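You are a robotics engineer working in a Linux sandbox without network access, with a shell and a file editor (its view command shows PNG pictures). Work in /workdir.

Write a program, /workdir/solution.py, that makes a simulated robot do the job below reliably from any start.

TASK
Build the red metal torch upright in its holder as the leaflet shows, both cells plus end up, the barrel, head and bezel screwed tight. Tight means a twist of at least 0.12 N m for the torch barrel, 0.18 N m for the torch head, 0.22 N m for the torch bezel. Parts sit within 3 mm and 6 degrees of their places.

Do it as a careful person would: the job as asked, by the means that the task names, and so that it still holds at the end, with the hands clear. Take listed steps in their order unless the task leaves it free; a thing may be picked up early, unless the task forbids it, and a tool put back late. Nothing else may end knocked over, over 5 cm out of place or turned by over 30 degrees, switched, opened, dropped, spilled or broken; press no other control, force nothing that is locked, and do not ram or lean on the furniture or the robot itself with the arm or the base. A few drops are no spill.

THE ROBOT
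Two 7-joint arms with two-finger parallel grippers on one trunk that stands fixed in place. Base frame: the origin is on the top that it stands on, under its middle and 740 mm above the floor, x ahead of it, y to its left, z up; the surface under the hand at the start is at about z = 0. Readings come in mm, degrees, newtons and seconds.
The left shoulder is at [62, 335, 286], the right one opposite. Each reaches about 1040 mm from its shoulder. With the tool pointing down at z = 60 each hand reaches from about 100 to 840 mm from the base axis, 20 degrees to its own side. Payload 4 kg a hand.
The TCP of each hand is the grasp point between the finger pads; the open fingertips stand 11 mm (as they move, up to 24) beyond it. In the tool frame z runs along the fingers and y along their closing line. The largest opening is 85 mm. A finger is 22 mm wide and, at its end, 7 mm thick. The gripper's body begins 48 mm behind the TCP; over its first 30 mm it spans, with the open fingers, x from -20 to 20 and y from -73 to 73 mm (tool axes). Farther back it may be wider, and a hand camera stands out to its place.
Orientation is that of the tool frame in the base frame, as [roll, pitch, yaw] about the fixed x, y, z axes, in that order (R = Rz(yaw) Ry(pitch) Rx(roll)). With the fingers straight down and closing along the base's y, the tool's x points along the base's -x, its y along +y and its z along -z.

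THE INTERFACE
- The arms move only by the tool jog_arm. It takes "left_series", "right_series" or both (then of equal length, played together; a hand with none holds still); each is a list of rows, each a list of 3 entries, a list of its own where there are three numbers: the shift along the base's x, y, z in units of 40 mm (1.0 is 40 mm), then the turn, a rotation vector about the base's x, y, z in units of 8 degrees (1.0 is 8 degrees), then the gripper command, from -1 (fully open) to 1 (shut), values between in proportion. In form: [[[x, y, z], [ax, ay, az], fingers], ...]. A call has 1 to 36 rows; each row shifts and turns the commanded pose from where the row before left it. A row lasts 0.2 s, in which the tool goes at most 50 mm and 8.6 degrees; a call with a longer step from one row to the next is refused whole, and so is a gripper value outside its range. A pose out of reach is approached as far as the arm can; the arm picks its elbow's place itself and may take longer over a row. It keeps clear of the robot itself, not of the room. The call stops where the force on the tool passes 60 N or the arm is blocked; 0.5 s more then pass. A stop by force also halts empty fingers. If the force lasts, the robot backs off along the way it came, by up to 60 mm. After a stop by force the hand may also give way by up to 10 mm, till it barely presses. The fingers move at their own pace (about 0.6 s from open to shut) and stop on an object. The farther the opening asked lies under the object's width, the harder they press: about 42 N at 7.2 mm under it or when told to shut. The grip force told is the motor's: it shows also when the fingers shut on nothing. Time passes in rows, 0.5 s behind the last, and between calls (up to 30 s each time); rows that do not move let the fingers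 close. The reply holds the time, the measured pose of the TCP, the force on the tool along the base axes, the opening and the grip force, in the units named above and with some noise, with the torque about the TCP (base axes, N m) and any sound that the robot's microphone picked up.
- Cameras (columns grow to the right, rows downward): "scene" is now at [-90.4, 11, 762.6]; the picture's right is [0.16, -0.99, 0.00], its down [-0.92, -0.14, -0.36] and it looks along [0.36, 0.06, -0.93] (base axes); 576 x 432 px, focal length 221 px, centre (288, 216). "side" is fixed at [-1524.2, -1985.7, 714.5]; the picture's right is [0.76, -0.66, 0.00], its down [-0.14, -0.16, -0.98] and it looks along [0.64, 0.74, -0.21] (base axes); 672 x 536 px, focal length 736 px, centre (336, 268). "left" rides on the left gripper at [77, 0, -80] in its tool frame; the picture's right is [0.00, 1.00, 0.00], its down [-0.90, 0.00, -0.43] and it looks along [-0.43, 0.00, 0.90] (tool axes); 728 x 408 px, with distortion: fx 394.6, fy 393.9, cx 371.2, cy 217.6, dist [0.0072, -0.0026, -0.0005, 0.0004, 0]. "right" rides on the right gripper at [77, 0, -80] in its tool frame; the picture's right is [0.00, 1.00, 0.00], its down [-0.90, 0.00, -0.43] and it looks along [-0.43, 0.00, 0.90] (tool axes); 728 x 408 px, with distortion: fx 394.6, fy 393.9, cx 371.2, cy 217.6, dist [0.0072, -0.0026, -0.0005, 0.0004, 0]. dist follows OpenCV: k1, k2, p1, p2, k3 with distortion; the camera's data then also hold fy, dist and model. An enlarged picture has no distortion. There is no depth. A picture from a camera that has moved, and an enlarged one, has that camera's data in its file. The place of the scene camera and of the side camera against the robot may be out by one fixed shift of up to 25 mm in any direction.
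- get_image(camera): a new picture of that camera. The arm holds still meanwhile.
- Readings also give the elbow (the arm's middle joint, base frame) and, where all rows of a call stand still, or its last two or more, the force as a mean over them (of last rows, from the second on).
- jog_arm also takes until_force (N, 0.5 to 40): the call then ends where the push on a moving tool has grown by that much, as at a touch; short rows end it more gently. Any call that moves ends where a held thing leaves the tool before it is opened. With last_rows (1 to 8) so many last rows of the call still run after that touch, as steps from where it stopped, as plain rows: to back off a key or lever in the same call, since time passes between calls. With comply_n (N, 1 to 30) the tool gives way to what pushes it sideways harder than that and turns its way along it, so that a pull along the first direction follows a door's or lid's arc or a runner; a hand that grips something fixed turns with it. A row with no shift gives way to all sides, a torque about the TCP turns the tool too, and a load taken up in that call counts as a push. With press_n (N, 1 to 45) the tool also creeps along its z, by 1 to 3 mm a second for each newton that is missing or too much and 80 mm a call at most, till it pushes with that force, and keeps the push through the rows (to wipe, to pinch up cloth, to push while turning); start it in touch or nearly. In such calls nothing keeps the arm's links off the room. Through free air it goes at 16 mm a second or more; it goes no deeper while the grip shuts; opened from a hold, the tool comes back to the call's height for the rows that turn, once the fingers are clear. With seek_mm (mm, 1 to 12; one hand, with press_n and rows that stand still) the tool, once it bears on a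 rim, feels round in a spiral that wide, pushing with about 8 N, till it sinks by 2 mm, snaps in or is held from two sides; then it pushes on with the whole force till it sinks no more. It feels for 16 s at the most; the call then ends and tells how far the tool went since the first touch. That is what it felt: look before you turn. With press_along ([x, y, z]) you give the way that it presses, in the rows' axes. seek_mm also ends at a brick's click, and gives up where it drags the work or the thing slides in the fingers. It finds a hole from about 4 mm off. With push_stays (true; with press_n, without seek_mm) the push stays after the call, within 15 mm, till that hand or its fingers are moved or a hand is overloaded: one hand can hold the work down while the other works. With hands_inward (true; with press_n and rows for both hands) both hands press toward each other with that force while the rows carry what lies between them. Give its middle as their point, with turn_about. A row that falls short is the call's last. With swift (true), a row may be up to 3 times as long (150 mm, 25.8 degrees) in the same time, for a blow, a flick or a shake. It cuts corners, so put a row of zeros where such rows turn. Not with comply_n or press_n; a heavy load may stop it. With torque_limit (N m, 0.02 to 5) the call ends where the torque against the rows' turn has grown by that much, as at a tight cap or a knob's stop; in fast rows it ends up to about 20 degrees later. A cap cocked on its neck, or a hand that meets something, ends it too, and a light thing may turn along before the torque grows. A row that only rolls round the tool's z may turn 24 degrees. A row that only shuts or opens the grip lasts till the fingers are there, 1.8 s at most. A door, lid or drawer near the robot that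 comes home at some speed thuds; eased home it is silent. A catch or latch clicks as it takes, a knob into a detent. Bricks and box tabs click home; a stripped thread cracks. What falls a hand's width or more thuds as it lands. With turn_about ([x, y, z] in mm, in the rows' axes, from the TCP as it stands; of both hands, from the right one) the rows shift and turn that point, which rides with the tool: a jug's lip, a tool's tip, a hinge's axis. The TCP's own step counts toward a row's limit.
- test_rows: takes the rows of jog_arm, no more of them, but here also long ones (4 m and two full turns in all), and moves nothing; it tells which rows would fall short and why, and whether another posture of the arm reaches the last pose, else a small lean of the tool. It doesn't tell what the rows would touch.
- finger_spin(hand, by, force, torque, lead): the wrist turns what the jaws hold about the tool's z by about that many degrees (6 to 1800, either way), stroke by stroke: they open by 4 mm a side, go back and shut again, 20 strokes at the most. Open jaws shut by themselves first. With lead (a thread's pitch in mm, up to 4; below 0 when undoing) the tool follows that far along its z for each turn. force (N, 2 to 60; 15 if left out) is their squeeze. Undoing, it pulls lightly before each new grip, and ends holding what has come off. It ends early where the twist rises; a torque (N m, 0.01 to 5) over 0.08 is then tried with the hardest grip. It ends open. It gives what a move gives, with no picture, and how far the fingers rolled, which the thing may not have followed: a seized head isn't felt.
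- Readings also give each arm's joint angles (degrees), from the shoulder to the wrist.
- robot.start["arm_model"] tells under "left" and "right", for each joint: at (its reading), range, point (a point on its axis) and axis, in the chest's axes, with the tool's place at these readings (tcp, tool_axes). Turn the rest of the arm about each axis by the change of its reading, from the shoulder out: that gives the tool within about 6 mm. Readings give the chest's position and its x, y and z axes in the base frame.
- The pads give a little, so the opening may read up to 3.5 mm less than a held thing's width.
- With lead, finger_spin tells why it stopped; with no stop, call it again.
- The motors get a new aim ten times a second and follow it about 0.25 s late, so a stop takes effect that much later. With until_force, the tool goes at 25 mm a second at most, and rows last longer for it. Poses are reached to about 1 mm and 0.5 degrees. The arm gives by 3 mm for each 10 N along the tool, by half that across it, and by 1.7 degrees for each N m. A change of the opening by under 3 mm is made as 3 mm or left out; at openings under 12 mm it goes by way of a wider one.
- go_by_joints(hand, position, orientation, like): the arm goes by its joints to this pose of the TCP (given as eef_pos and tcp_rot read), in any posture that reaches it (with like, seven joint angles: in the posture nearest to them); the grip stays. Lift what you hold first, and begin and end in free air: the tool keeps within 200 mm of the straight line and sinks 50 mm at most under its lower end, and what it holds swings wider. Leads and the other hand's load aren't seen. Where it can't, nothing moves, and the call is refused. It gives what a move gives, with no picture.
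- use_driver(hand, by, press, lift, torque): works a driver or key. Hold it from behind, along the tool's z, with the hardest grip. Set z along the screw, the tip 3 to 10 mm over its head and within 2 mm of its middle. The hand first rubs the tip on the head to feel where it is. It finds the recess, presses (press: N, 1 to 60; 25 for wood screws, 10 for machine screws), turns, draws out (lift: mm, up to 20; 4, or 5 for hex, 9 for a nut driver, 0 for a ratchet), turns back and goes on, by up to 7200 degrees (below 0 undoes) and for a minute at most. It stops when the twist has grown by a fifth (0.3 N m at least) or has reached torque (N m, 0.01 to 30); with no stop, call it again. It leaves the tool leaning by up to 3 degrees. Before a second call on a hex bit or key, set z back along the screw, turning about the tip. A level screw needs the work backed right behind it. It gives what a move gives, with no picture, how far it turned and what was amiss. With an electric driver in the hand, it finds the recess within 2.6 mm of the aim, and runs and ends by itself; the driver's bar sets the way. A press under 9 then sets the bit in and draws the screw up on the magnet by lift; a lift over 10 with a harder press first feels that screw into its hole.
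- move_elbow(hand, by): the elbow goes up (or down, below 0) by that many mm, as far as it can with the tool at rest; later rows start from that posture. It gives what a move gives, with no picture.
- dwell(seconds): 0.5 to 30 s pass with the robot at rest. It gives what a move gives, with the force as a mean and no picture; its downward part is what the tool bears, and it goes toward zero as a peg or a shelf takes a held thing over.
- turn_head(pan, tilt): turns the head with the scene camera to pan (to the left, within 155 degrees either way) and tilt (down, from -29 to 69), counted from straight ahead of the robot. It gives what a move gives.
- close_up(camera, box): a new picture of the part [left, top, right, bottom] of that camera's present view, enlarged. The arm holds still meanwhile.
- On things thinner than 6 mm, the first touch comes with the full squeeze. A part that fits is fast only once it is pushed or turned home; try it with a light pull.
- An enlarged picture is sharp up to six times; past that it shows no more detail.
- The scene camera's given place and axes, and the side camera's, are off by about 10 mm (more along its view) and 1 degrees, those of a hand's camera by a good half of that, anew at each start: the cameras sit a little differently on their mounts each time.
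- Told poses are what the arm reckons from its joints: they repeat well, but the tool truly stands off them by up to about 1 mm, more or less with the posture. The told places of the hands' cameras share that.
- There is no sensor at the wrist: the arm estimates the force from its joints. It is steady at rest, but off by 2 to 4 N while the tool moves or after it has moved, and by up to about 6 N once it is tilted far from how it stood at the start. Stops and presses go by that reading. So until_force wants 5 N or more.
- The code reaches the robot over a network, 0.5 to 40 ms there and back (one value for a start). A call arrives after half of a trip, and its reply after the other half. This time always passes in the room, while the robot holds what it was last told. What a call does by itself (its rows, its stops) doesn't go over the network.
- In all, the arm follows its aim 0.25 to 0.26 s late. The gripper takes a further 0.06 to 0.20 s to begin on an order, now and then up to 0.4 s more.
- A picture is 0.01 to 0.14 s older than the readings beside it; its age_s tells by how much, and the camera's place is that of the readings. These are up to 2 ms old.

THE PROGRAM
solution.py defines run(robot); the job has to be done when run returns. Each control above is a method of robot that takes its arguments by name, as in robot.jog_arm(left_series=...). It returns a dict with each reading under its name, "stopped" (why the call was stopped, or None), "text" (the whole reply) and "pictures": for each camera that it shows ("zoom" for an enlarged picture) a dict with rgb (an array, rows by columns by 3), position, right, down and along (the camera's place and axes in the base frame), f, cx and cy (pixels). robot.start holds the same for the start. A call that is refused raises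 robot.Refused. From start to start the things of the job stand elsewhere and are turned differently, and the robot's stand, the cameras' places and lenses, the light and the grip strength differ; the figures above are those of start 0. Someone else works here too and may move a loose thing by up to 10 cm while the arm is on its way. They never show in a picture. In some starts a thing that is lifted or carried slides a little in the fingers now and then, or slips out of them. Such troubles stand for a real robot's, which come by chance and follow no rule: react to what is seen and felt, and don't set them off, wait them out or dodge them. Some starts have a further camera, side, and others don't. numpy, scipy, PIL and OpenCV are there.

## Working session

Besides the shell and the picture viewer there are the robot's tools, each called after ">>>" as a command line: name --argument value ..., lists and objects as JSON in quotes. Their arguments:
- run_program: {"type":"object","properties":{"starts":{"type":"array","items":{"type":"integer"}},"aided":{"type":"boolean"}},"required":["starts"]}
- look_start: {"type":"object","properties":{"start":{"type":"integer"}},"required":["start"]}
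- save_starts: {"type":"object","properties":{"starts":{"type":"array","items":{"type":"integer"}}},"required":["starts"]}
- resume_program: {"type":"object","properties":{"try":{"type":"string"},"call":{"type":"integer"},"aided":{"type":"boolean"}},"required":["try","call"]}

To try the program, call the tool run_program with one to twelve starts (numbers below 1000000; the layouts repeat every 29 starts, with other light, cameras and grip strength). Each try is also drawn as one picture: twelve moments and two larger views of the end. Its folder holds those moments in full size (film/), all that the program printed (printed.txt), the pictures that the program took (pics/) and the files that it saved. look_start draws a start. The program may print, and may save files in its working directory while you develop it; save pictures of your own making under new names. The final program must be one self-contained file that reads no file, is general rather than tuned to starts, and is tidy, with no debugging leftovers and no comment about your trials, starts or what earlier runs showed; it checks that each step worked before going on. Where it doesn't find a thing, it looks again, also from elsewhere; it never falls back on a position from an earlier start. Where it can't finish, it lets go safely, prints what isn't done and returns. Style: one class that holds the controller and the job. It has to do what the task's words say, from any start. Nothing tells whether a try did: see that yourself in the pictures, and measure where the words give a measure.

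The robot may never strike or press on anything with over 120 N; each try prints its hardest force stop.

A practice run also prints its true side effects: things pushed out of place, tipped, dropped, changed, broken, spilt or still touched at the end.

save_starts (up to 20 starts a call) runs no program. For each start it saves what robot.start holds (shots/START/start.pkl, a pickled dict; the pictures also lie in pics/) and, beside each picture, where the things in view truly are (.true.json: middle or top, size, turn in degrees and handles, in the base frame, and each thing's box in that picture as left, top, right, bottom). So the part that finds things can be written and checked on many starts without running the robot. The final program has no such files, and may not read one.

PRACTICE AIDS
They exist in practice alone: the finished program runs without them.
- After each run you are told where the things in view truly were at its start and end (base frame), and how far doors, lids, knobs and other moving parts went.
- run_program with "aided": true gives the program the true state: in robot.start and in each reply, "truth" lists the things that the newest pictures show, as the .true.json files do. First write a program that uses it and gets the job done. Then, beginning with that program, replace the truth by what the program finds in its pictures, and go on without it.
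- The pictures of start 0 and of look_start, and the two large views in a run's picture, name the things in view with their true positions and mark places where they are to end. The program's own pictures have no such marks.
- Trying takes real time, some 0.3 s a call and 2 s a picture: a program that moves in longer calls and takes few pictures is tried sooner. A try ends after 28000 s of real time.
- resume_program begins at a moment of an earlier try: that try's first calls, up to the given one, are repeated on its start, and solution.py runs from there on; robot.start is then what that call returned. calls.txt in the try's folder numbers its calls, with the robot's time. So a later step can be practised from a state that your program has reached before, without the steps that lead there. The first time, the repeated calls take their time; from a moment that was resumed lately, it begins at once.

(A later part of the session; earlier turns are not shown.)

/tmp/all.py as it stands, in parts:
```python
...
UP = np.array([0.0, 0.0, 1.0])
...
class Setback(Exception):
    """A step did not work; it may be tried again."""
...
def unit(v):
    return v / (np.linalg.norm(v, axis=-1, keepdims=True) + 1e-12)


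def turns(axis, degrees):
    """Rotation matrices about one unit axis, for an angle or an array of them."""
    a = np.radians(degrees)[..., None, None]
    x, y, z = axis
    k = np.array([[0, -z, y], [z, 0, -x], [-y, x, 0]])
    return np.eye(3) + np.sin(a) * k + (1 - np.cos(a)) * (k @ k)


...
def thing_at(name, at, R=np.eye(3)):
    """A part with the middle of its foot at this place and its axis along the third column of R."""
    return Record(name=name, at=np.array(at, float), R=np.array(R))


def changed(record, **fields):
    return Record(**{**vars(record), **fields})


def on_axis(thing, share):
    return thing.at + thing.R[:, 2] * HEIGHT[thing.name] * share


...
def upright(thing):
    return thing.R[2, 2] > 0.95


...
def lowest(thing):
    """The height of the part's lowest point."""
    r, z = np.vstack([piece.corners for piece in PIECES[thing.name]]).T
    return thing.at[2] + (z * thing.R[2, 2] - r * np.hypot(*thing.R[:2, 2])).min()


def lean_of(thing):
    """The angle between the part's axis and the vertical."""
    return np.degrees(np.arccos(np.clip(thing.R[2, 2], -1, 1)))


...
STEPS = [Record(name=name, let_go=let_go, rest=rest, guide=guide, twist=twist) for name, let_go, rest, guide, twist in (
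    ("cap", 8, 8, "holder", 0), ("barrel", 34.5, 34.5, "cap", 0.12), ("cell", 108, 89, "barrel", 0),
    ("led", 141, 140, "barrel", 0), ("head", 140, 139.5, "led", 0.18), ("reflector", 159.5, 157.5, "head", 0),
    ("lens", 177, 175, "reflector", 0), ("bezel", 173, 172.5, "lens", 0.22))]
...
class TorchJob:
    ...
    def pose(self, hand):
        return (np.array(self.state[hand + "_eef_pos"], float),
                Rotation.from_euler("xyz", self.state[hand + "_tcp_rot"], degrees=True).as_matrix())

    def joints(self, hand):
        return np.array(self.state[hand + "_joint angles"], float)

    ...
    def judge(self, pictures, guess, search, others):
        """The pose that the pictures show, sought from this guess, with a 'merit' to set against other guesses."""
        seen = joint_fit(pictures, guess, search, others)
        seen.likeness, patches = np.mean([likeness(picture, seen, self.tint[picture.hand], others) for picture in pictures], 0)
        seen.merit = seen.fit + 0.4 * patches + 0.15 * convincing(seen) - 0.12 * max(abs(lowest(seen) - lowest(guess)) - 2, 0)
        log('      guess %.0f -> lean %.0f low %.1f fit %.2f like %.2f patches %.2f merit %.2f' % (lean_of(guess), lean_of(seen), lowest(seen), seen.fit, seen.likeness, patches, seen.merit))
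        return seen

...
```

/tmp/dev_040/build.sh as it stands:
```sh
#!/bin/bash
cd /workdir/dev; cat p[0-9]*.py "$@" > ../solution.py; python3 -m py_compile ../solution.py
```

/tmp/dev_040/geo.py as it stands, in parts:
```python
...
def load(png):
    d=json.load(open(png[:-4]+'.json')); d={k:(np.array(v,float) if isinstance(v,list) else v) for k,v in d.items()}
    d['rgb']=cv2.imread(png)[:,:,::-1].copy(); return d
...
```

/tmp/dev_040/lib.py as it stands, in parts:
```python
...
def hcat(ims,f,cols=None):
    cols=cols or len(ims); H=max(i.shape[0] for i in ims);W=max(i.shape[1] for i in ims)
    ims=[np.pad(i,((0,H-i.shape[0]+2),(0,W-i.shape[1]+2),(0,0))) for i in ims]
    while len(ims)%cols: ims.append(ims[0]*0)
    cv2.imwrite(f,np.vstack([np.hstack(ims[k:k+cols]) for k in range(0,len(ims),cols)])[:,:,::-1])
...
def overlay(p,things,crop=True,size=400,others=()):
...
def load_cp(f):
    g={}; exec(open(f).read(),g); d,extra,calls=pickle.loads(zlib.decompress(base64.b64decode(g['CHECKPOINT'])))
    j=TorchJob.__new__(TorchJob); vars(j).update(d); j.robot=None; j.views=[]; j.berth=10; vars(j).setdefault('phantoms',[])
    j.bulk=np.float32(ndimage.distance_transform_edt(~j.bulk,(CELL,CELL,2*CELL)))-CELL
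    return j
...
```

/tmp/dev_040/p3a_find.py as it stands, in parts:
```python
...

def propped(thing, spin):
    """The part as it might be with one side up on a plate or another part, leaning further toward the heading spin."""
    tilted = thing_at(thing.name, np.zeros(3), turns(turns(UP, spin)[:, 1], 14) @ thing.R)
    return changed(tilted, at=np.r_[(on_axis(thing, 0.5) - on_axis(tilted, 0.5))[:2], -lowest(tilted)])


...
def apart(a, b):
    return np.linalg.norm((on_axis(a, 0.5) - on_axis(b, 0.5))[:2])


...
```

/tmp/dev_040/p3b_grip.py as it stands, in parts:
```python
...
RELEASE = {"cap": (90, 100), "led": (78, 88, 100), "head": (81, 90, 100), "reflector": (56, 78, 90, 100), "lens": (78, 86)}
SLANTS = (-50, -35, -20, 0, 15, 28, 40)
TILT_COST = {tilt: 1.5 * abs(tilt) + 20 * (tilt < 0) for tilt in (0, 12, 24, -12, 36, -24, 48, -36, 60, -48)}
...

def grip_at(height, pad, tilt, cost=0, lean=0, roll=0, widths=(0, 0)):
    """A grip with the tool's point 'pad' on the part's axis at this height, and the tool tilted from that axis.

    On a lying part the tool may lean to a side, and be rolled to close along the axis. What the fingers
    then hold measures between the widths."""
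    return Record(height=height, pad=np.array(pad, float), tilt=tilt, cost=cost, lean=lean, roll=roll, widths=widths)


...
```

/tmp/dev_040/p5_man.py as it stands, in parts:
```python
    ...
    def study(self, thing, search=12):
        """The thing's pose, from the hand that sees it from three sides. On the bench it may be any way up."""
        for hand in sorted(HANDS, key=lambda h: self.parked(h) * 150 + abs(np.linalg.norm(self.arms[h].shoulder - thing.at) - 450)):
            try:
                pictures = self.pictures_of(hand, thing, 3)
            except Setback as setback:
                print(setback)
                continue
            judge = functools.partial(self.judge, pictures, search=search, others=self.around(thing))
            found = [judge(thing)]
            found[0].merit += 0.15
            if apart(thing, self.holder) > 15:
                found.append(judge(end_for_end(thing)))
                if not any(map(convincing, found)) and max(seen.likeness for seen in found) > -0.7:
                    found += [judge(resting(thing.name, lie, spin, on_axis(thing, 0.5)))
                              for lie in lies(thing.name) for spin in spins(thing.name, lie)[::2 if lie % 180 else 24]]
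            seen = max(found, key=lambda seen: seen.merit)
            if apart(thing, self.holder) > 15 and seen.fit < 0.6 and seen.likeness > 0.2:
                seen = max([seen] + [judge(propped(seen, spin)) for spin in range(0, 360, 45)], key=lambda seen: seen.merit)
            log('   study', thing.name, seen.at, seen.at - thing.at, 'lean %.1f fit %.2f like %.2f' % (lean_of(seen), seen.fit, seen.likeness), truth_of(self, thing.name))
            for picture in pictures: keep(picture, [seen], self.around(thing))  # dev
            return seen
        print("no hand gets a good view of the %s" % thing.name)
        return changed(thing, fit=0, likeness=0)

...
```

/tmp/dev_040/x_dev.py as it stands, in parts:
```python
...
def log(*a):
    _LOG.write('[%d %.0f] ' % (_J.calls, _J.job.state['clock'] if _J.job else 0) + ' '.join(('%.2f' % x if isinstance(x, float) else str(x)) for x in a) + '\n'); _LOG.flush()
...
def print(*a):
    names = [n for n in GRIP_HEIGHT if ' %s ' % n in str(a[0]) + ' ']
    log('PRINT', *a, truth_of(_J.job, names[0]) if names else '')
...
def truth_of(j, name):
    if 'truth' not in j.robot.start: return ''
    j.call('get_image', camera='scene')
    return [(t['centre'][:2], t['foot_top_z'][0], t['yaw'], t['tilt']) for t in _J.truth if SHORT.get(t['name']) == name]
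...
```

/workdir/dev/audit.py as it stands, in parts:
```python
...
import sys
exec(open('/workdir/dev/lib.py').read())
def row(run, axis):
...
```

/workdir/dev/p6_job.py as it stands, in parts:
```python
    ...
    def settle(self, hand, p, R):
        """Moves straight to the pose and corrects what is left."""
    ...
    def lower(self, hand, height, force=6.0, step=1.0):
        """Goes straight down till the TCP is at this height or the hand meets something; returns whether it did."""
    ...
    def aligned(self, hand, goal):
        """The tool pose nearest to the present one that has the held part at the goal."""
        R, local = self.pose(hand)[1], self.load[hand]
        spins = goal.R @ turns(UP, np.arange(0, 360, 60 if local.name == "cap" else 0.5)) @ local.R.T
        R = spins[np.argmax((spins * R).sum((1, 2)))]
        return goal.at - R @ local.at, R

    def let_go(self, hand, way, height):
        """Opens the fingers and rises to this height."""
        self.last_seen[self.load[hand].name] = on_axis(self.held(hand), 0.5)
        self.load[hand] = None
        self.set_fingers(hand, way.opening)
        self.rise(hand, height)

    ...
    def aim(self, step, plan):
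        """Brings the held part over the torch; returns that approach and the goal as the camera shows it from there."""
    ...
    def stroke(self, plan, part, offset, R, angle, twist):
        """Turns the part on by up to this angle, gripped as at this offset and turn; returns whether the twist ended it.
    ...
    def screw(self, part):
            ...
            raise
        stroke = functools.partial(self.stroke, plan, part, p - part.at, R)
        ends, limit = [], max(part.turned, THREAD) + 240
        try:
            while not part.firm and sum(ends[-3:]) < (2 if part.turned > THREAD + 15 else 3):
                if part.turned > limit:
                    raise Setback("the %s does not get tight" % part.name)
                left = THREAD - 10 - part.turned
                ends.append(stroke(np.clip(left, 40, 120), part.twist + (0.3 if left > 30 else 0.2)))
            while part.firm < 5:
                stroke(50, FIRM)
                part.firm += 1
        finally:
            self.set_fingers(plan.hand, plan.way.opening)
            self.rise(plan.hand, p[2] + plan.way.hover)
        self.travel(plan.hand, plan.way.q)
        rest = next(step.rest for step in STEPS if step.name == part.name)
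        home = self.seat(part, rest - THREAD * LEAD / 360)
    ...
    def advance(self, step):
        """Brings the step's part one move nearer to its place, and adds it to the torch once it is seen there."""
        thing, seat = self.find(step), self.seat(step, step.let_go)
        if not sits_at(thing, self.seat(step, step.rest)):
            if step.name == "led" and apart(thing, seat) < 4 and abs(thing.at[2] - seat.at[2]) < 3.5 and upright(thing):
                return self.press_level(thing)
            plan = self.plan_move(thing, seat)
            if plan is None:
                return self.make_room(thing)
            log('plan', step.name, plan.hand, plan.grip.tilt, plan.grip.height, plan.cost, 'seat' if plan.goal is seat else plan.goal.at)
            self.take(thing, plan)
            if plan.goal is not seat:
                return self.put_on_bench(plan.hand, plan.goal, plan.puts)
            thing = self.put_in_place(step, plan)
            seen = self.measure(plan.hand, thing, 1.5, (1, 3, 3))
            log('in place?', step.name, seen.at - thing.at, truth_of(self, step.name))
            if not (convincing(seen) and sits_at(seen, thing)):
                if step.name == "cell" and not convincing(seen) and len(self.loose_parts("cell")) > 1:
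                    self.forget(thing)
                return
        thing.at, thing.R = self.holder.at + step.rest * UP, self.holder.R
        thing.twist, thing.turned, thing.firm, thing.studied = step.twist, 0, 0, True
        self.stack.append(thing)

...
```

View /tmp/a.png

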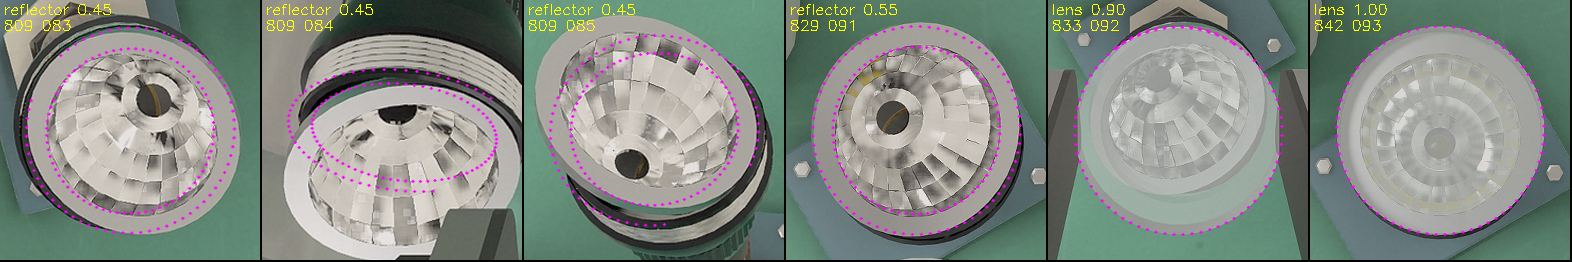

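```bash
cd /workdir; cat > /tmp/t.py <<'E'
exec(open('/workdir/dev/lib.py').read())
j=load_cp('/workdir/runs/041_start186/cp_809.txt')
K=[pickle.load(open('/workdir/runs/041_start186/k%03d.pkl'%k,'rb')) for k in (83,84,85)]
P=[k[0] for k in K]; seen=K[0][1][0]; others=K[0][3]
def propped2(thing, spin):
    tilted = thing_at(thing.name, np.zeros(3), turns(turns(UP, spin)[:, 1], 14) @ thing.R)
    return changed(tilted, at=np.r_[(on_axis(thing, 0.5) - on_axis(tilted, 0.5))[:2], lowest(thing)-lowest(tilted)])
seat=j.seat(STEPS[5],STEPS[5].rest)
best=None
for base in (seen,seat):
  for spin in range(0,360,45):
    try: s=j.judge(P,propped2(base,spin),12,others)
    except Exception as e: print(e); continue
    print(spin,s.at,'lean %.1f fit %.2f like %.2f merit %.2f low %.1f'%(lean_of(s),s.fit,s.likeness,s.merit,lowest(s)),on_axis(s,.5))
    if best is None or s.merit>best.merit: best=s
hcat([overlay(p,[best],size=260,others=others) for p in P],'/tmp/a.png')
E
python3 /tmp/t.py; grep -n "def press_level" -A 20 dev/p6_job.py; grep -h "levelled\|study led" runs/0[34]*/log.txt | grep -B1 levelled | cut -c1-150 | head
```

```text
0 [167.31 380.31 155.68] lean 17.7 fit 0.51 like 1.85 merit 1.36 low 153.1 [170.8  380.48 166.63]
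45 [169.08 377.19 158.75] lean 17.7 fit 0.52 like 1.89 merit 1.35 low 156.2 [171.96 379.17 169.7 ]
90 [177.25 378.36 154.02] lean 12.1 fit 0.42 like 1.58 merit 1.01 low 152.2 [177.95 380.68 165.26]
135 [176.94 377.21 151.17] lean 9.6 fit 0.44 like 1.70 merit 0.86 low 149.7 [175.73 378.7  162.5 ]
180 [178.51 381.52 151.81] lean 11.2 fit 0.45 like 1.65 merit 0.91 low 150.2 [176.4  380.78 163.09]
225 [183.55 388.25 149.95] lean 16.8 fit 0.40 like 0.90 merit 0.18 low 147.5 [181.52 385.62 160.96]
270 [176.35 387.85 149.53] lean 17.2 fit 0.42 like 1.47 merit 0.34 low 147.0 [176.48 384.45 160.51]
315 [169.43 385.52 151.  ] lean 15.1 fit 0.41 like 1.62 merit 0.68 low 148.8 [171.37 383.23 162.11]
0 [167.01 378.29 163.28] lean 20.2 fit 0.72 like 1.91 merit 1.53 low 160.3 [170.94 378.9  174.07]
45 [169.43 376.61 158.73] lean 17.7 fit 0.54 like 1.89 merit 1.43 low 156.1 [172.26 378.68 169.68]
90 [180.17 376.49 157.3 ] lean 13.1 fit 0.42 like 1.51 merit 0.93 low 155.4 [179.96 379.1  168.5 ]
135 [178.02 373.58 160.55] lean 13.3 fit 0.41 like 1.79 merit 1.09 low 158.6 [176.04 375.33 171.74]
180 [184.6  376.21 158.58] lean 14.0 fit 0.44 like 1.48 merit 0.95 low 156.5 [181.83 376.09 169.74]
225 [176.78 385.01 156.39] lean 16.2 fit 0.47 like 1.78 merit 1.15 low 154.0 [175.32 382.14 167.43]
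270 [174.14 383.93 158.15] lean 13.8 fit 0.42 like 1.79 merit 1.12 low 156.1 [173.98 381.19 169.31]
315 [172.35 378.71 160.49] lean 14.5 fit 0.48 like 1.82 merit 1.32 low 158.4 [174.8  377.2  171.63]
177:    def press_level(self, part):
178-        """Presses the high side of a part that is wedged askew in the torch, with an edge of the shut fingertips."""
179-        spot = changed(part, at=on_axis(part, 0.85) - 10 * unit(part.R[:, 2] * [1, 1, 0]), R=np.eye(3))
180-        for tilt, hand in ((tilt, hand) for tilt in (24, 12, 36, -24, 48) for hand in sorted(HANDS, key=self.parked)):
181-            edge = grip_at(0, (-11 * np.sign(tilt), 0, tip_length(0)), tilt)
182-            ways = sorted(self.approaches(hand, edge, spot, [20], 0, self.stack + [part], False),
183-                          key=lambda way: way.cost + np.abs(way.q - self.joints(hand)).max() / 8)
184-            if ways:
185-                self.take_turn(hand)
186-                self.set_fingers(hand, 0)
187-                way = ways[self.travel_to_any(hand, [way.q for way in ways])]
188-                self.settle(hand, way.low + 10 * UP, way.R)
189-                self.lower(hand, way.low[2] - 10, 12)
190-                log('levelled', rd(self, hand), way.low, truth_of(self, part.name))
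191-                self.rise(hand, way.low[2] + 35)
192-                part.studied = False
193-                return self.set_fingers(hand, 60)
194-        raise Setback("no hand has room to press the %s level" % part.name)
195-
196-    def drag(self, thing, plan):
197-        """Pinches a hemmed-in part and draws it out low over the bench."""
[452 794]    study led [ 175.91 -328.39  143.9 ] [0.92 0.46 3.9 ] lean 0.7 fit 0.96 like 1.20 [([175.0, -330.0], 142.0, -142.0, 1)]
[460 807] levelled p [ 180.  -324.6  182. ] F [ 0.  -1.7  2.3] T [ 0.35 -0.07 -0.3 ] w 0.0 g 33.5 [ 179.89 -324.41  182.28] [([175.0, -330.0], 142.0, 
[469 827]    study led [ 175.29 -328.49  143.57] [-0.62 -0.1  -0.33] lean 0.8 fit 0.99 like 1.33 [([175.0, -330.0], 142.0, -142.0, 1)]
[477 839] levelled p [ 179.5 -332.7  181.8] F [ 3.1 -0.4  2.1] T [-0.21  0.38  0.25] w 0.0 g 32.7 [ 179.27 -332.48  181.94] [([174.0, -330.0], 142.0, 
[486 859]    study led [ 175.07 -328.97  143.46] [-0.21 -0.48 -0.11] lean 0.1 fit 0.99 like 1.23 [([174.0, -330.0], 142.0, -142.0, 0)]
[494 870] levelled p [ 179.4 -325.   182. ] F [ 0.1 -0.8  1.7] T [ 0.12  0.02 -0.05] w 0.0 g 31.2 [ 179.06 -324.98  181.83] [([174.0, -330.0], 142.0, 
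[503 893]    study led [ 175.36 -328.69  143.78] [0.28 0.28 0.32] lean 0.2 fit 0.98 like 1.22 [([174.0, -330.0], 142.0, -141.0, 0)]
[511 906] levelled p [ 180.5 -331.3  182.3] F [ 1.9 -1.4  2.4] T [0.09 0.05 0.26] w 0.0 g 31.0 [ 180.24 -331.51  182.15] [([174.0, -330.0], 142.0, -14
[520 927]    study led [ 174.93 -328.85  143.68] [-0.43 -0.16 -0.09] lean 0.3 fit 0.98 like 1.19 [([174.0, -330.0], 142.0, -141.0, 0)]
[529 945] levelled p [ 179.3 -324.5  181.8] F [-0.8 -2.2  2.7] T [ 0.44 -0.25 -0.32] w 0.0 g 33.1 [ 178.91 -324.87  182.06] [([174.0, -330.0], 142.0, 
```

View /tmp/a.png

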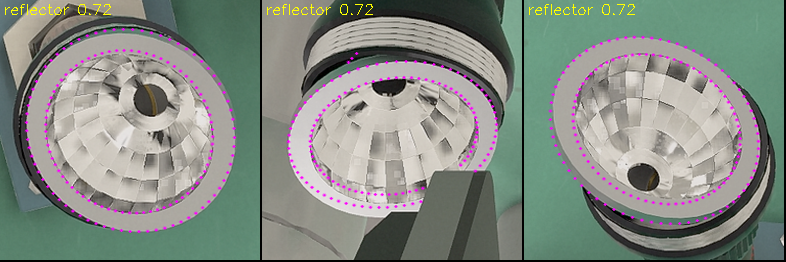

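```bash
cd /workdir; python3 - <<'E'
def sub(f,a,b):
    s=open(f).read(); assert s.count(a)==1,(f,a,s.count(a)); open(f,'w').write(s.replace(a,b))
sub('dev/p3a_find.py','def propped(thing, spin):','def propped(thing, spin, floor):')
sub('dev/p3a_find.py','[:2], -lowest(tilted)])','[:2], floor - lowest(tilted)])')
sub('dev/p5_man.py','''            if apart(thing, self.holder) > 15 and seen.fit < 0.6 and seen.likeness > 0.2:
                seen = max([seen] + [judge(propped(seen, spin)) for spin in range(0, 360, 45)], key=lambda seen: seen.merit)
''','''            if (loose or thing.name == "reflector") and seen.fit < 0.6 and seen.likeness > 0.2:
                level, floor = (seen, 0) if loose else (changed(thing, R=np.eye(3)), thing.at[2])
                found = [judge(propped(level, spin, floor)) for spin in range(0, 360, 45)]
                seen = max([seen, *found], key=lambda seen: seen.merit)
''')
sub('dev/p5_man.py','''            found = [judge(thing)]
            found[0].merit += 0.15
            if apart(thing, self.holder) > 15:
''','''            found, loose = [judge(thing)], apart(thing, self.holder) > 15
            found[0].merit += 0.15
            if loose:
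''')
sub('dev/p3b_grip.py','''def grip_at(height''','''def wedged(seen, seat):
    """Whether the part is in its place but askew, so that a press will bring it home."""
    limits = WEDGED.get(seen.name)
    return limits is not None and (apart(seen, seat) < limits.across and lean_of(seen) < limits.lean
                                   and abs(seen.at[2] - seat.at[2]) < limits.high)


def grip_at(height''')
sub('dev/p3b_grip.py','''SLANTS = ''','''# The parts that may wedge in the torch: how far off they then are at most, and the radius at which to press them.
WEDGED = {"led": Record(across=4, high=3.5, lean=18, rim=10), "reflector": Record(across=8, high=9, lean=35, rim=19)}
SLANTS = ''')
f='dev/p6_job.py'
sub(f,'''            if step.name == "led" and apart(thing, seat) < 4 and abs(thing.at[2] - seat.at[2]) < 3.5 and upright(thing):
''','''            if wedged(thing, seat):
''')
sub(f,'''        spot = changed(part, at=on_axis(part, 0.85) - 10 * unit(part.R[:, 2] * [1, 1, 0]), R=np.eye(3))
''','''        uphill = unit(UP - part.R[2, 2] * part.R[:, 2])
        spot = changed(part, at=on_axis(part, 0.85) + WEDGED[part.name].rim * uphill, R=np.eye(3))
''')
sub(f,'''                ends.append(stroke(np.clip(left, 40, 120), part.twist + (0.3 if left > 30 else 0.2)))
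''','''                reserve = 0.3 if left > 30 else 0.2 if left > -250 else 0.12
                ends.append(stroke(np.clip(left, 40, 120), part.twist + reserve))
''')
E
cat > dev/x_askew.py <<'E'
_put = TorchJob.put_in_place; _N = [0]
def _askew(self, step, plan):
    if step.name != 'reflector' or _N[0] >= 1: return _put(self, step, plan)
    _N[0] += 1
    hand, (way, goal) = plan.hand, self.aim(step, plan)
    p, R = self.aligned(hand, goal)
    self.settle(hand, p + way.hover * UP, R)
    rim = on_axis(goal, 1); turn = turns(R[:, 1], 26 * (1 if self.joints(hand)[0] > 0 else -1))
    self.settle(hand, rim + turn @ (p - rim) + 20 * UP, turn @ R)
    self.lower(hand, self.pose(hand)[0][2] - 20)
    self.let_go(hand, way, p[2] + way.hover + 10)
    log('ASKEW', truth_of(self, 'reflector'))
    raise Setback('let the reflector go askew')
TorchJob.put_in_place = _askew
E
dev/build.sh x_dev.py x_askew.py x_run.py
```

```text
(no output)
```

>>> run_program --starts '[173,174,175,176]' --aided true

```text
start 173: the program ran to its end; ended at 1562 s after 1005 calls; force stops 0; side effects: none; picture: runs/042_start173/film.png
truly, at the start (base frame, mm): tail cap middle [171.0, 428.0, 16.0], turned -93.0 degrees; round cell middle [63.0, 236.0, 25.0], turned -6.0 degrees; round cell middle [285.0, 197.0, 25.0], turned 56.0 degrees; led holder middle [108.0, 154.0, 7.0], turned -172.0 degrees; wide reflector middle [144.0, -213.0, 12.0], turned 145.0 degrees; round lens middle [293.0, -44.0, 5.0], turned 51.0 degrees; torch barrel middle [198.0, 366.0, 16.0], turned -93.0 degrees; torch head middle [319.0, 34.0, 21.0], turned -13.0 degrees; torch bezel middle [198.0, -116.0, 10.0], turned 18.0 degrees; leaflet middle [488.0, 76.0, 133.0],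 turned -89.0 degrees; reflector carton middle [535.0, 415.0, 60.0], turned -88.0 degrees; barrel peg middle [206.0, 225.0, 14.0], turned -119.0 degrees; lens carton middle [540.0, -270.0, 45.0], turned -93.0 degrees
truly, at the end (base frame, mm): tail cap middle [175.0, 80.0, 24.0], turned -148.0 degrees; round cell middle [174.0, 80.0, 64.0], turned -56.0 degrees; round cell middle [175.0, 80.0, 114.0], turned 11.0 degrees; led holder middle [175.0, 79.0, 147.0], turned -178.0 degrees; wide reflector middle [175.0, 80.0, 169.0], turned -169.0 degrees; round lens middle [175.0, 80.0, 180.0], turned 49.0 degrees; torch barrel middle [175.0, 80.0, 88.0], turned -56.0 degrees; torch head middle [175.0, 80.0, 156.0], turned -12.0 degrees; torch bezel middle [175.0, 80.0, 178.0], turned -14.0 degrees
The torch is built.

start 174: the program ran to its end; ended at 1799 s after 1099 calls; force stops 0; side effects: none; picture: runs/042_start174/film.png
truly, at the start (base frame, mm): tail cap middle [157.0, 270.0, 16.0], turned 141.0 degrees; round cell middle [-28.0, 225.0, 25.0], turned -154.0 degrees; round cell middle [150.0, 99.0, 25.0], turned -169.0 degrees; led holder middle [48.0, -124.0, 7.0], turned -37.0 degrees; wide reflector middle [196.0, -303.0, 12.0], turned -161.0 degrees; round lens middle [304.0, 14.0, 5.0], turned -151.0 degrees; torch barrel middle [327.0, -139.0, 16.0], turned 133.0 degrees; torch head middle [316.0, -204.0, 21.0], turned 103.0 degrees; torch bezel middle [160.0, -164.0, 10.0], turned 109.0 degrees; lens carton middle [540.0, -370.0, 45.0], turned -93.0 degrees; leaflet middle [471.0, -27.0, 133.0], turned -88.0 degrees; reflector carton middle [535.0, 315.0, 60.0], turned -88.0 degrees; barrel peg middle [245.0,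 130.0, 14.0], turned -90.0 degrees; burnt module middle [245.0, -560.0, 20.0], turned -70.0 degrees; leaflet middle [494.0, -720.0, 133.0], turned -90.0 degrees
truly, at the end (base frame, mm): tail cap middle [175.0, -20.0, 24.0], turned 87.0 degrees; round cell middle [175.0, -20.0, 114.0], turned 163.0 degrees; round cell middle [175.0, -20.0, 64.0], turned -153.0 degrees; led holder middle [175.0, -20.0, 147.0], turned -15.0 degrees; wide reflector middle [175.0, -20.0, 169.0], turned 123.0 degrees; round lens middle [175.0, -20.0, 180.0], turned -164.0 degrees; torch barrel middle [175.0, -20.0, 88.0], turned -155.0 degrees; torch head middle [175.0, -20.0, 156.0], turned 47.0 degrees; torch bezel middle [175.0, -20.0, 178.0], turned 151.0 degrees
The torch is built.

start 175: the program ran to its end; ended at 1438 s after 940 calls; force stops 0; side effects: none; picture: runs/042_start175/film.png
truly, at the start (base frame, mm): tail cap middle [91.0, 189.0, 16.0], turned -10.0 degrees; round cell middle [10.0, 176.0, 25.0], turned -65.0 degrees; round cell middle [240.0, 251.0, 25.0], turned 19.0 degrees; led holder middle [12.0, -144.0, 7.0], turned -37.0 degrees; wide reflector middle [263.0, -196.0, 12.0], turned -123.0 degrees; round lens middle [130.0, -202.0, 5.0], turned 112.0 degrees; torch barrel middle [300.0, 26.0, 16.0], turned -104.0 degrees; torch head middle [205.0, -91.0, 21.0], turned -152.0 degrees; torch bezel middle [247.0, -326.0, 10.0], turned -83.0 degrees; leaflet middle [448.0, -44.0, 133.0], turned -89.0 degrees; lens carton middle [490.0, -370.0, 45.0], turned -93.0 degrees; reflector carton middle [485.0, 315.0, 60.0], turned -88.0 degrees; barrel peg middle [195.0, 130.0, 14.0], turned -90.0 degrees
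truly, at the end (base frame, mm): round cell middle [125.0, -20.0, 114.0], turned -61.0 degrees; round cell middle [125.0, -20.0, 64.0], turned 60.0 degrees; led holder middle [125.0, -20.0, 147.0], turned -32.0 degrees; wide reflector middle [125.0, -20.0, 169.0], turned -154.0 degrees; round lens middle [125.0, -20.0, 180.0], turned 83.0 degrees; torch barrel middle [125.0, -20.0, 88.0], turned -134.0 degrees; torch head middle [125.0, -20.0, 156.0], turned 177.0 degrees; torch bezel middle [125.0, -20.0, 178.0], turned -163.0 degrees
The torch is built.

start 176: the program ran to its end; ended at 1311 s after 913 calls; force stops 0; side effects: none; picture: runs/042_start176/film.png
truly, at the start (base frame, mm): tail cap middle [119.0, 163.0, 16.0], turned 127.0 degrees; round cell middle [46.0, 223.0, 25.0], turned -115.0 degrees; round cell middle [293.0, 229.0, 25.0], turned 111.0 degrees; led holder middle [161.0, -281.0, 7.0], turned -92.0 degrees; wide reflector middle [194.0, 71.0, 12.0], turned 4.0 degrees; round lens middle [216.0, -124.0, 5.0], turned -12.0 degrees; torch barrel middle [272.0, 18.0, 16.0], turned 78.0 degrees; torch head middle [287.0, -341.0, 21.0], turned 14.0 degrees; torch bezel middle [289.0, -28.0, 10.0], turned -118.0 degrees; reflector carton middle [535.0, 315.0, 60.0], turned -88.0 degrees; leaflet middle [504.0, -33.0, 133.0], turned -92.0 degrees; barrel peg middle [290.0, 104.0, 14.0], turned -108.0 degrees
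truly, at the end (base frame, mm): tail cap middle [175.0, -20.0, 24.0], turned 150.0 degrees; round cell middle [175.0, -19.0, 114.0], turned -109.0 degrees; round cell middle [176.0, -20.0, 64.0], turned 135.0 degrees; led holder middle [176.0, -20.0, 147.0], turned -115.0 degrees; wide reflector middle [175.0, -20.0, 169.0], turned -12.0 degrees; round lens middle [175.0, -20.0, 180.0], turned -54.0 degrees; torch barrel middle [175.0, -20.0, 88.0], turned -177.0 degrees; torch head middle [175.0, -20.0, 156.0], turned -59.0 degrees; torch bezel middle [175.0, -20.0, 178.0], turned -142.0 degrees
The torch is built.
```

```bash
cd /workdir; ls; ls dev; ls runs | tail -20; grep "ASKEW\|levelled\|study reflector\|PRINT" runs/042_*/log.txt | cut -c1-220 | head -60
```

```text
__pycache__
all_starts.txt
dev
pics
runs
shots
solution.py
start0
audit.py
base.py
build.sh
cp.txt
e1.py
e2.py
feas.py
feas2.py
final.py
geo.py
kin.py
lib.py
mont.py
p0_head.py
p1_kin.py
p2_pic.py
p3_vis.py
p3a_find.py
p3b_grip.py
p4_ctl.py
p5_man.py
p6_job.py
short.sh
stops.py
strokes.py
x_askew.py
x_common.py
x_dev.py
x_dims.py
x_flag.py
x_led.py
x_m2.py
x_m3.py
x_mech1.py
x_run.py
x_spill.py
x_survey.py
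x_tq.py
x_tq2.py
x_tq3.py
x_trial.py
z_final.py
040_start162
040_start163
040_start164
040_start165
041_start166
041_start167
041_start168
041_start169
041_start170
041_start171
041_start172
041_start177
041_start181
041_start182
041_start186
041_start188
042_start173
042_start174
042_start175
042_start176
runs/042_start173/log.txt:[317 543] PRINT the barrel is down and tight after 1345 degrees of strokes [([175.0, 80.0], 30.0, -60.0, 0)]
runs/042_start173/log.txt:[338 577] PRINT the cell does not sit in the fingers as it should [([63.0, 236.0], 0.0, -6.0, 0), ([284.0, 110.0], 0.0, 41.0, 0)]
runs/042_start173/log.txt:[367 617] PRINT go_by_joints was refused: it found no way there; nothing moved 
runs/042_start173/log.txt:[368 617] PRINT go_by_joints was refused: it found no way there; nothing moved 
runs/042_start173/log.txt:[673 1028] PRINT the head is down and tight after 1169 degrees of strokes [([175.0, 80.0], 135.0, -13.0, 0)]
runs/042_start173/log.txt:[708 1069] ASKEW [([178.0, 81.0], 157.0, -171.0, 8)]
runs/042_start173/log.txt:[709 1069] PRINT let the reflector go askew [([178.0, 81.0], 157.0, -171.0, 8)]
runs/042_start173/log.txt:[709 1069] PRINT the left arm reaches none of the poses 
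runs/042_start173/log.txt:[722 1098]    study reflector [493.64 416.74   2.88] [16.92 -2.06  2.88] lean 12.2 fit 0.11 like 1.57 [([178.0, 81.0], 157.0, -171.0, 8)]
runs/042_start173/log.txt:[772 1224]    study reflector [ 401.68 -125.97    7.  ] [-9.42  9.59 -0.05] lean 56.8 fit 0.12 like 2.06 [([178.0, 81.0], 157.0, -171.0, 8)]
runs/042_start173/log.txt:[780 1268]    study reflector [178.62  80.74 159.99] [2.91 1.2  2.49] lean 8.0 fit 0.90 like 1.96 [([178.0, 81.0], 157.0, -171.0, 8)]
runs/042_start173/log.txt:[788 1281] levelled p [194.4  86.4 206. ] F [-2.3 -1.6  1.8] T [ 0.25 -0.12  0.31] w 0.0 g 20.8 [193.93  85.73 209.05] [([175.0, 80.0], 157.0, -171.0, 0)]
runs/042_start173/log.txt:[798 1303]    study reflector [174.35  79.84 157.44] [-4.26 -0.9  -2.55] lean 0.1 fit 0.91 like 1.93 [([175.0, 80.0], 157.0, -171.0, 0)]
runs/042_start173/log.txt:[1002 1555] PRINT the bezel is down and tight after 1210 degrees of strokes [([175.0, 80.0], 168.0, -14.0, 0)]
runs/042_start174/log.txt:[321 553] PRINT the barrel is down and tight after 1378 degrees of strokes [([175.0, -20.0], 30.0, -155.0, 0)]
runs/042_start174/log.txt:[414 677] PRINT the led has slipped out of the fingers [([55.0, -113.0], 0.0, -41.0, 0)]
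runs/042_start174/log.txt:[643 1000] PRINT the head is down and tight after 1366 degrees of strokes [([175.0, -20.0], 135.0, 47.0, 0)]
runs/042_start174/log.txt:[661 1020] PRINT the left arm was stopped: stopped (left hand): the held thing left the tool; the commanded pose is now the measured one 
runs/042_start174/log.txt:[661 1020] PRINT the left arm was stopped: stopped (left hand): the held thing left the tool; the commanded pose is now the measured one 
runs/042_start174/log.txt:[678 1055]    study reflector [ 387.98 -236.79    6.43] [-2.88  5.55 -0.61] lean 55.7 fit 0.15 like 1.83 []
runs/042_start174/log.txt:[688 1103]    study reflector [307.93 164.62  22.46] [ 0.26 -0.78 -0.54] lean 179.3 fit 0.72 like 0.94 []
runs/042_start174/log.txt:[706 1160] PRINT the reflector does not sit in the fingers as it should []
runs/042_start174/log.txt:[714 1177]    study reflector [308.92 165.66  22.47] [-0.07 -0.38  0.01] lean 179.7 fit 0.76 like 0.96 []
runs/042_start174/log.txt:[759 1292]    study reflector [171.37 149.73  22.6 ] [-8.11 -5.89 22.6 ] lean 179.7 fit 0.79 like 0.68 [([171.0, 149.0], 0.0, 44.0, 180)]
runs/042_start174/log.txt:[806 1406]    study reflector [ 265.48 -117.61    6.68] [ 0.94  1.02 -0.37] lean 56.0 fit 0.70 like 1.21 [([260.0, -123.0], -19.0, 157.0, 56)]
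runs/042_start174/log.txt:[917 1548] PRINT the bezel has slid in the fingers [([221.0, -45.0], 216.0, 95.0, 0)]
runs/042_start174/log.txt:[1096 1793] PRINT the bezel is down and tight after 1344 degrees of strokes [([175.0, -20.0], 168.0, 151.0, 0)]
runs/042_start175/log.txt:[323 574] PRINT the barrel is down and tight after 1357 degrees of strokes [([125.0, -20.0], 30.0, -138.0, 0)]
runs/042_start175/log.txt:[602 928] PRINT the head is down and tight after 1367 degrees of strokes [([125.0, -20.0], 135.0, 178.0, 0)]
runs/042_start175/log.txt:[632 962] ASKEW [([123.0, -23.0], 157.0, -148.0, 9)]
runs/042_start175/log.txt:[633 962] PRINT let the reflector go askew [([123.0, -23.0], 157.0, -148.0, 9)]
runs/042_start175/log.txt:[641 980]    study reflector [122.23 -22.54 160.33] [-3.14 -3.03  2.83] lean 7.6 fit 0.92 like 2.04 [([123.0, -23.0], 157.0, -148.0, 9)]
runs/042_start175/log.txt:[649 992] levelled p [109.6 -34.4 204.1] F [ 0.3  1.4 12. ] T [-0.13  0.05 -0.25] w 0.0 g 15.4 [109.92 -33.17 209.29] [([128.0, -17.0], 155.0, -147.0, 22)]
runs/042_start175/log.txt:[659 1014]    study reflector [131.08 -13.63 162.61] [8.85 8.91 2.28] lean 17.7 fit 0.61 like 1.82 [([128.0, -17.0], 155.0, -147.0, 22)]
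runs/042_start175/log.txt:[666 1031] levelled p [140.   -4.9 206.6] F [0.4 0.  6.1] T [ 0.07  0.28 -0.22] w 0.0 g 10.9 [139.59  -4.94 214.08] [([125.0, -20.0], 157.0, -149.0, 2)]
runs/042_start175/log.txt:[677 1053]    study reflector [128.89 -15.8  159.97] [-2.19 -2.17 -2.64] lean 18.9 fit 0.45 like 1.90 [([125.0, -20.0], 157.0, -149.0, 1)]
runs/042_start175/log.txt:[685 1073] levelled p [137.5  -7.3 206.3] F [ 0.9  2.5 11.9] T [ 0.29  0.31 -0.27] w 0.0 g 10.8 [136.77  -7.23 211.68] [([125.0, -21.0], 157.0, -149.0, 1)]
runs/042_start175/log.txt:[695 1093]    study reflector [128.7  -16.14 157.52] [-0.2  -0.34 -2.44] lean 12.4 fit 0.59 like 1.75 [([125.0, -20.0], 157.0, -149.0, 1)]
runs/042_start175/log.txt:[704 1115] levelled p [139.6  -6.8 207. ] F [ 1.2 -0.1  2.4] T [ 0.16  0.19 -0.03] w 0.0 g 11.2 [139.06  -6.17 207.76] [([124.0, -20.0], 157.0, -149.0, 1)]
runs/042_start175/log.txt:[714 1134]    study reflector [126.39 -18.17 158.86] [-2.3  -2.03  1.33] lean 5.4 fit 0.69 like 1.86 [([125.0, -20.0], 157.0, -149.0, 1)]
runs/042_start175/log.txt:[722 1147] levelled p [138.9  -7.4 207.1] F [1.3 0.  1.1] T [ 0.11  0.31 -0.19] w 0.0 g 11.4 [138.97  -6.65 207.19] [([125.0, -20.0], 157.0, -149.0, 1)]
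runs/042_start175/log.txt:[732 1169]    study reflector [125.27 -19.18 158.42] [-1.12 -1.02 -0.44] lean 0.9 fit 0.78 like 1.87 [([125.0, -20.0], 157.0, -149.0, 1)]
runs/042_start175/log.txt:[937 1430] PRINT the bezel is down and tight after 1302 degrees of strokes [([125.0, -20.0], 168.0, -163.0, 0)]
runs/042_start176/log.txt:[310 535] PRINT the barrel is down and tight after 1338 degrees of strokes [([175.0, -20.0], 30.0, -179.0, 0)]
runs/042_start176/log.txt:[599 897] PRINT the head is down and tight after 1220 degrees of strokes [([175.0, -20.0], 135.0, -53.0, 0)]
runs/042_start176/log.txt:[633 940] ASKEW [([178.0, -22.0], 156.0, -4.0, 9)]
runs/042_start176/log.txt:[634 940] PRINT let the reflector go askew [([178.0, -22.0], 156.0, -4.0, 9)]
runs/042_start176/log.txt:[643 959]    study reflector [175.98 -20.26 158.24] [ 0.1  -0.76  0.73] lean 0.8 fit 0.64 like 1.87 [([178.0, -22.0], 156.0, -4.0, 9)]
runs/042_start176/log.txt:[664 991] PRINT the lens does not sit in the fingers as it should [([214.0, -196.0], 0.0, -16.0, 0)]
runs/042_start176/log.txt:[910 1305] PRINT the bezel is down and tight after 1192 degrees of strokes [([175.0, -20.0], 168.0, -142.0, 0)]
```

```bash
cd /workdir; cat dev/final.py; cat dev/build.sh; cat dev/x_askew.py; wc -l dev/p*.py /tmp/final_040.py
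```

```text
"""Writes the finished program: the parts without their dev statements."""
import glob, re, sys
text = ''.join(open(f).read() for f in sorted(glob.glob('/workdir/dev/p[0-9]*.py')) + ['/workdir/dev/z_final.py'])
lines = [l for l in text.split('\n') if not (re.match(r'\s*(log|keep|checkpoint)\(', l) or l.rstrip().endswith('# dev'))]
text = re.sub(r'\n{4,}', '\n\n\n', '\n'.join(lines))
compile(text, 'solution.py', 'exec')
open(sys.argv[1] if len(sys.argv) > 1 else '/workdir/solution.py', 'w').write(text)
print(len(lines), 'lines; longest', max(map(len, lines)))
#!/bin/bash
cd /workdir/dev; cat p[0-9]*.py "$@" > ../solution.py; python3 -m py_compile ../solution.py
_put = TorchJob.put_in_place; _N = [0]
def _askew(self, step, plan):
    if step.name != 'reflector' or _N[0] >= 1: return _put(self, step, plan)
    _N[0] += 1
    hand, (way, goal) = plan.hand, self.aim(step, plan)
    p, R = self.aligned(hand, goal)
    self.settle(hand, p + way.hover * UP, R)
    rim = on_axis(goal, 1); turn = turns(R[:, 1], 26 * (1 if self.joints(hand)[0] > 0 else -1))
    self.settle(hand, rim + turn @ (p - rim) + 20 * UP, turn @ R)
    self.lower(hand, self.pose(hand)[0][2] - 20)
    self.let_go(hand, way, p[2] + way.hover + 10)
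    log('ASKEW', truth_of(self, 'reflector'))
    raise Setback('let the reflector go askew')
TorchJob.put_in_place = _askew
    14 dev/p0_head.py
   171 dev/p1_kin.py
    64 dev/p2_pic.py
   286 dev/p3_vis.py
   230 dev/p3a_find.py
   156 dev/p3b_grip.py
   418 dev/p4_ctl.py
   290 dev/p5_man.py
   471 dev/p6_job.py
  2063 /tmp/final_040.py
  4163 total
```

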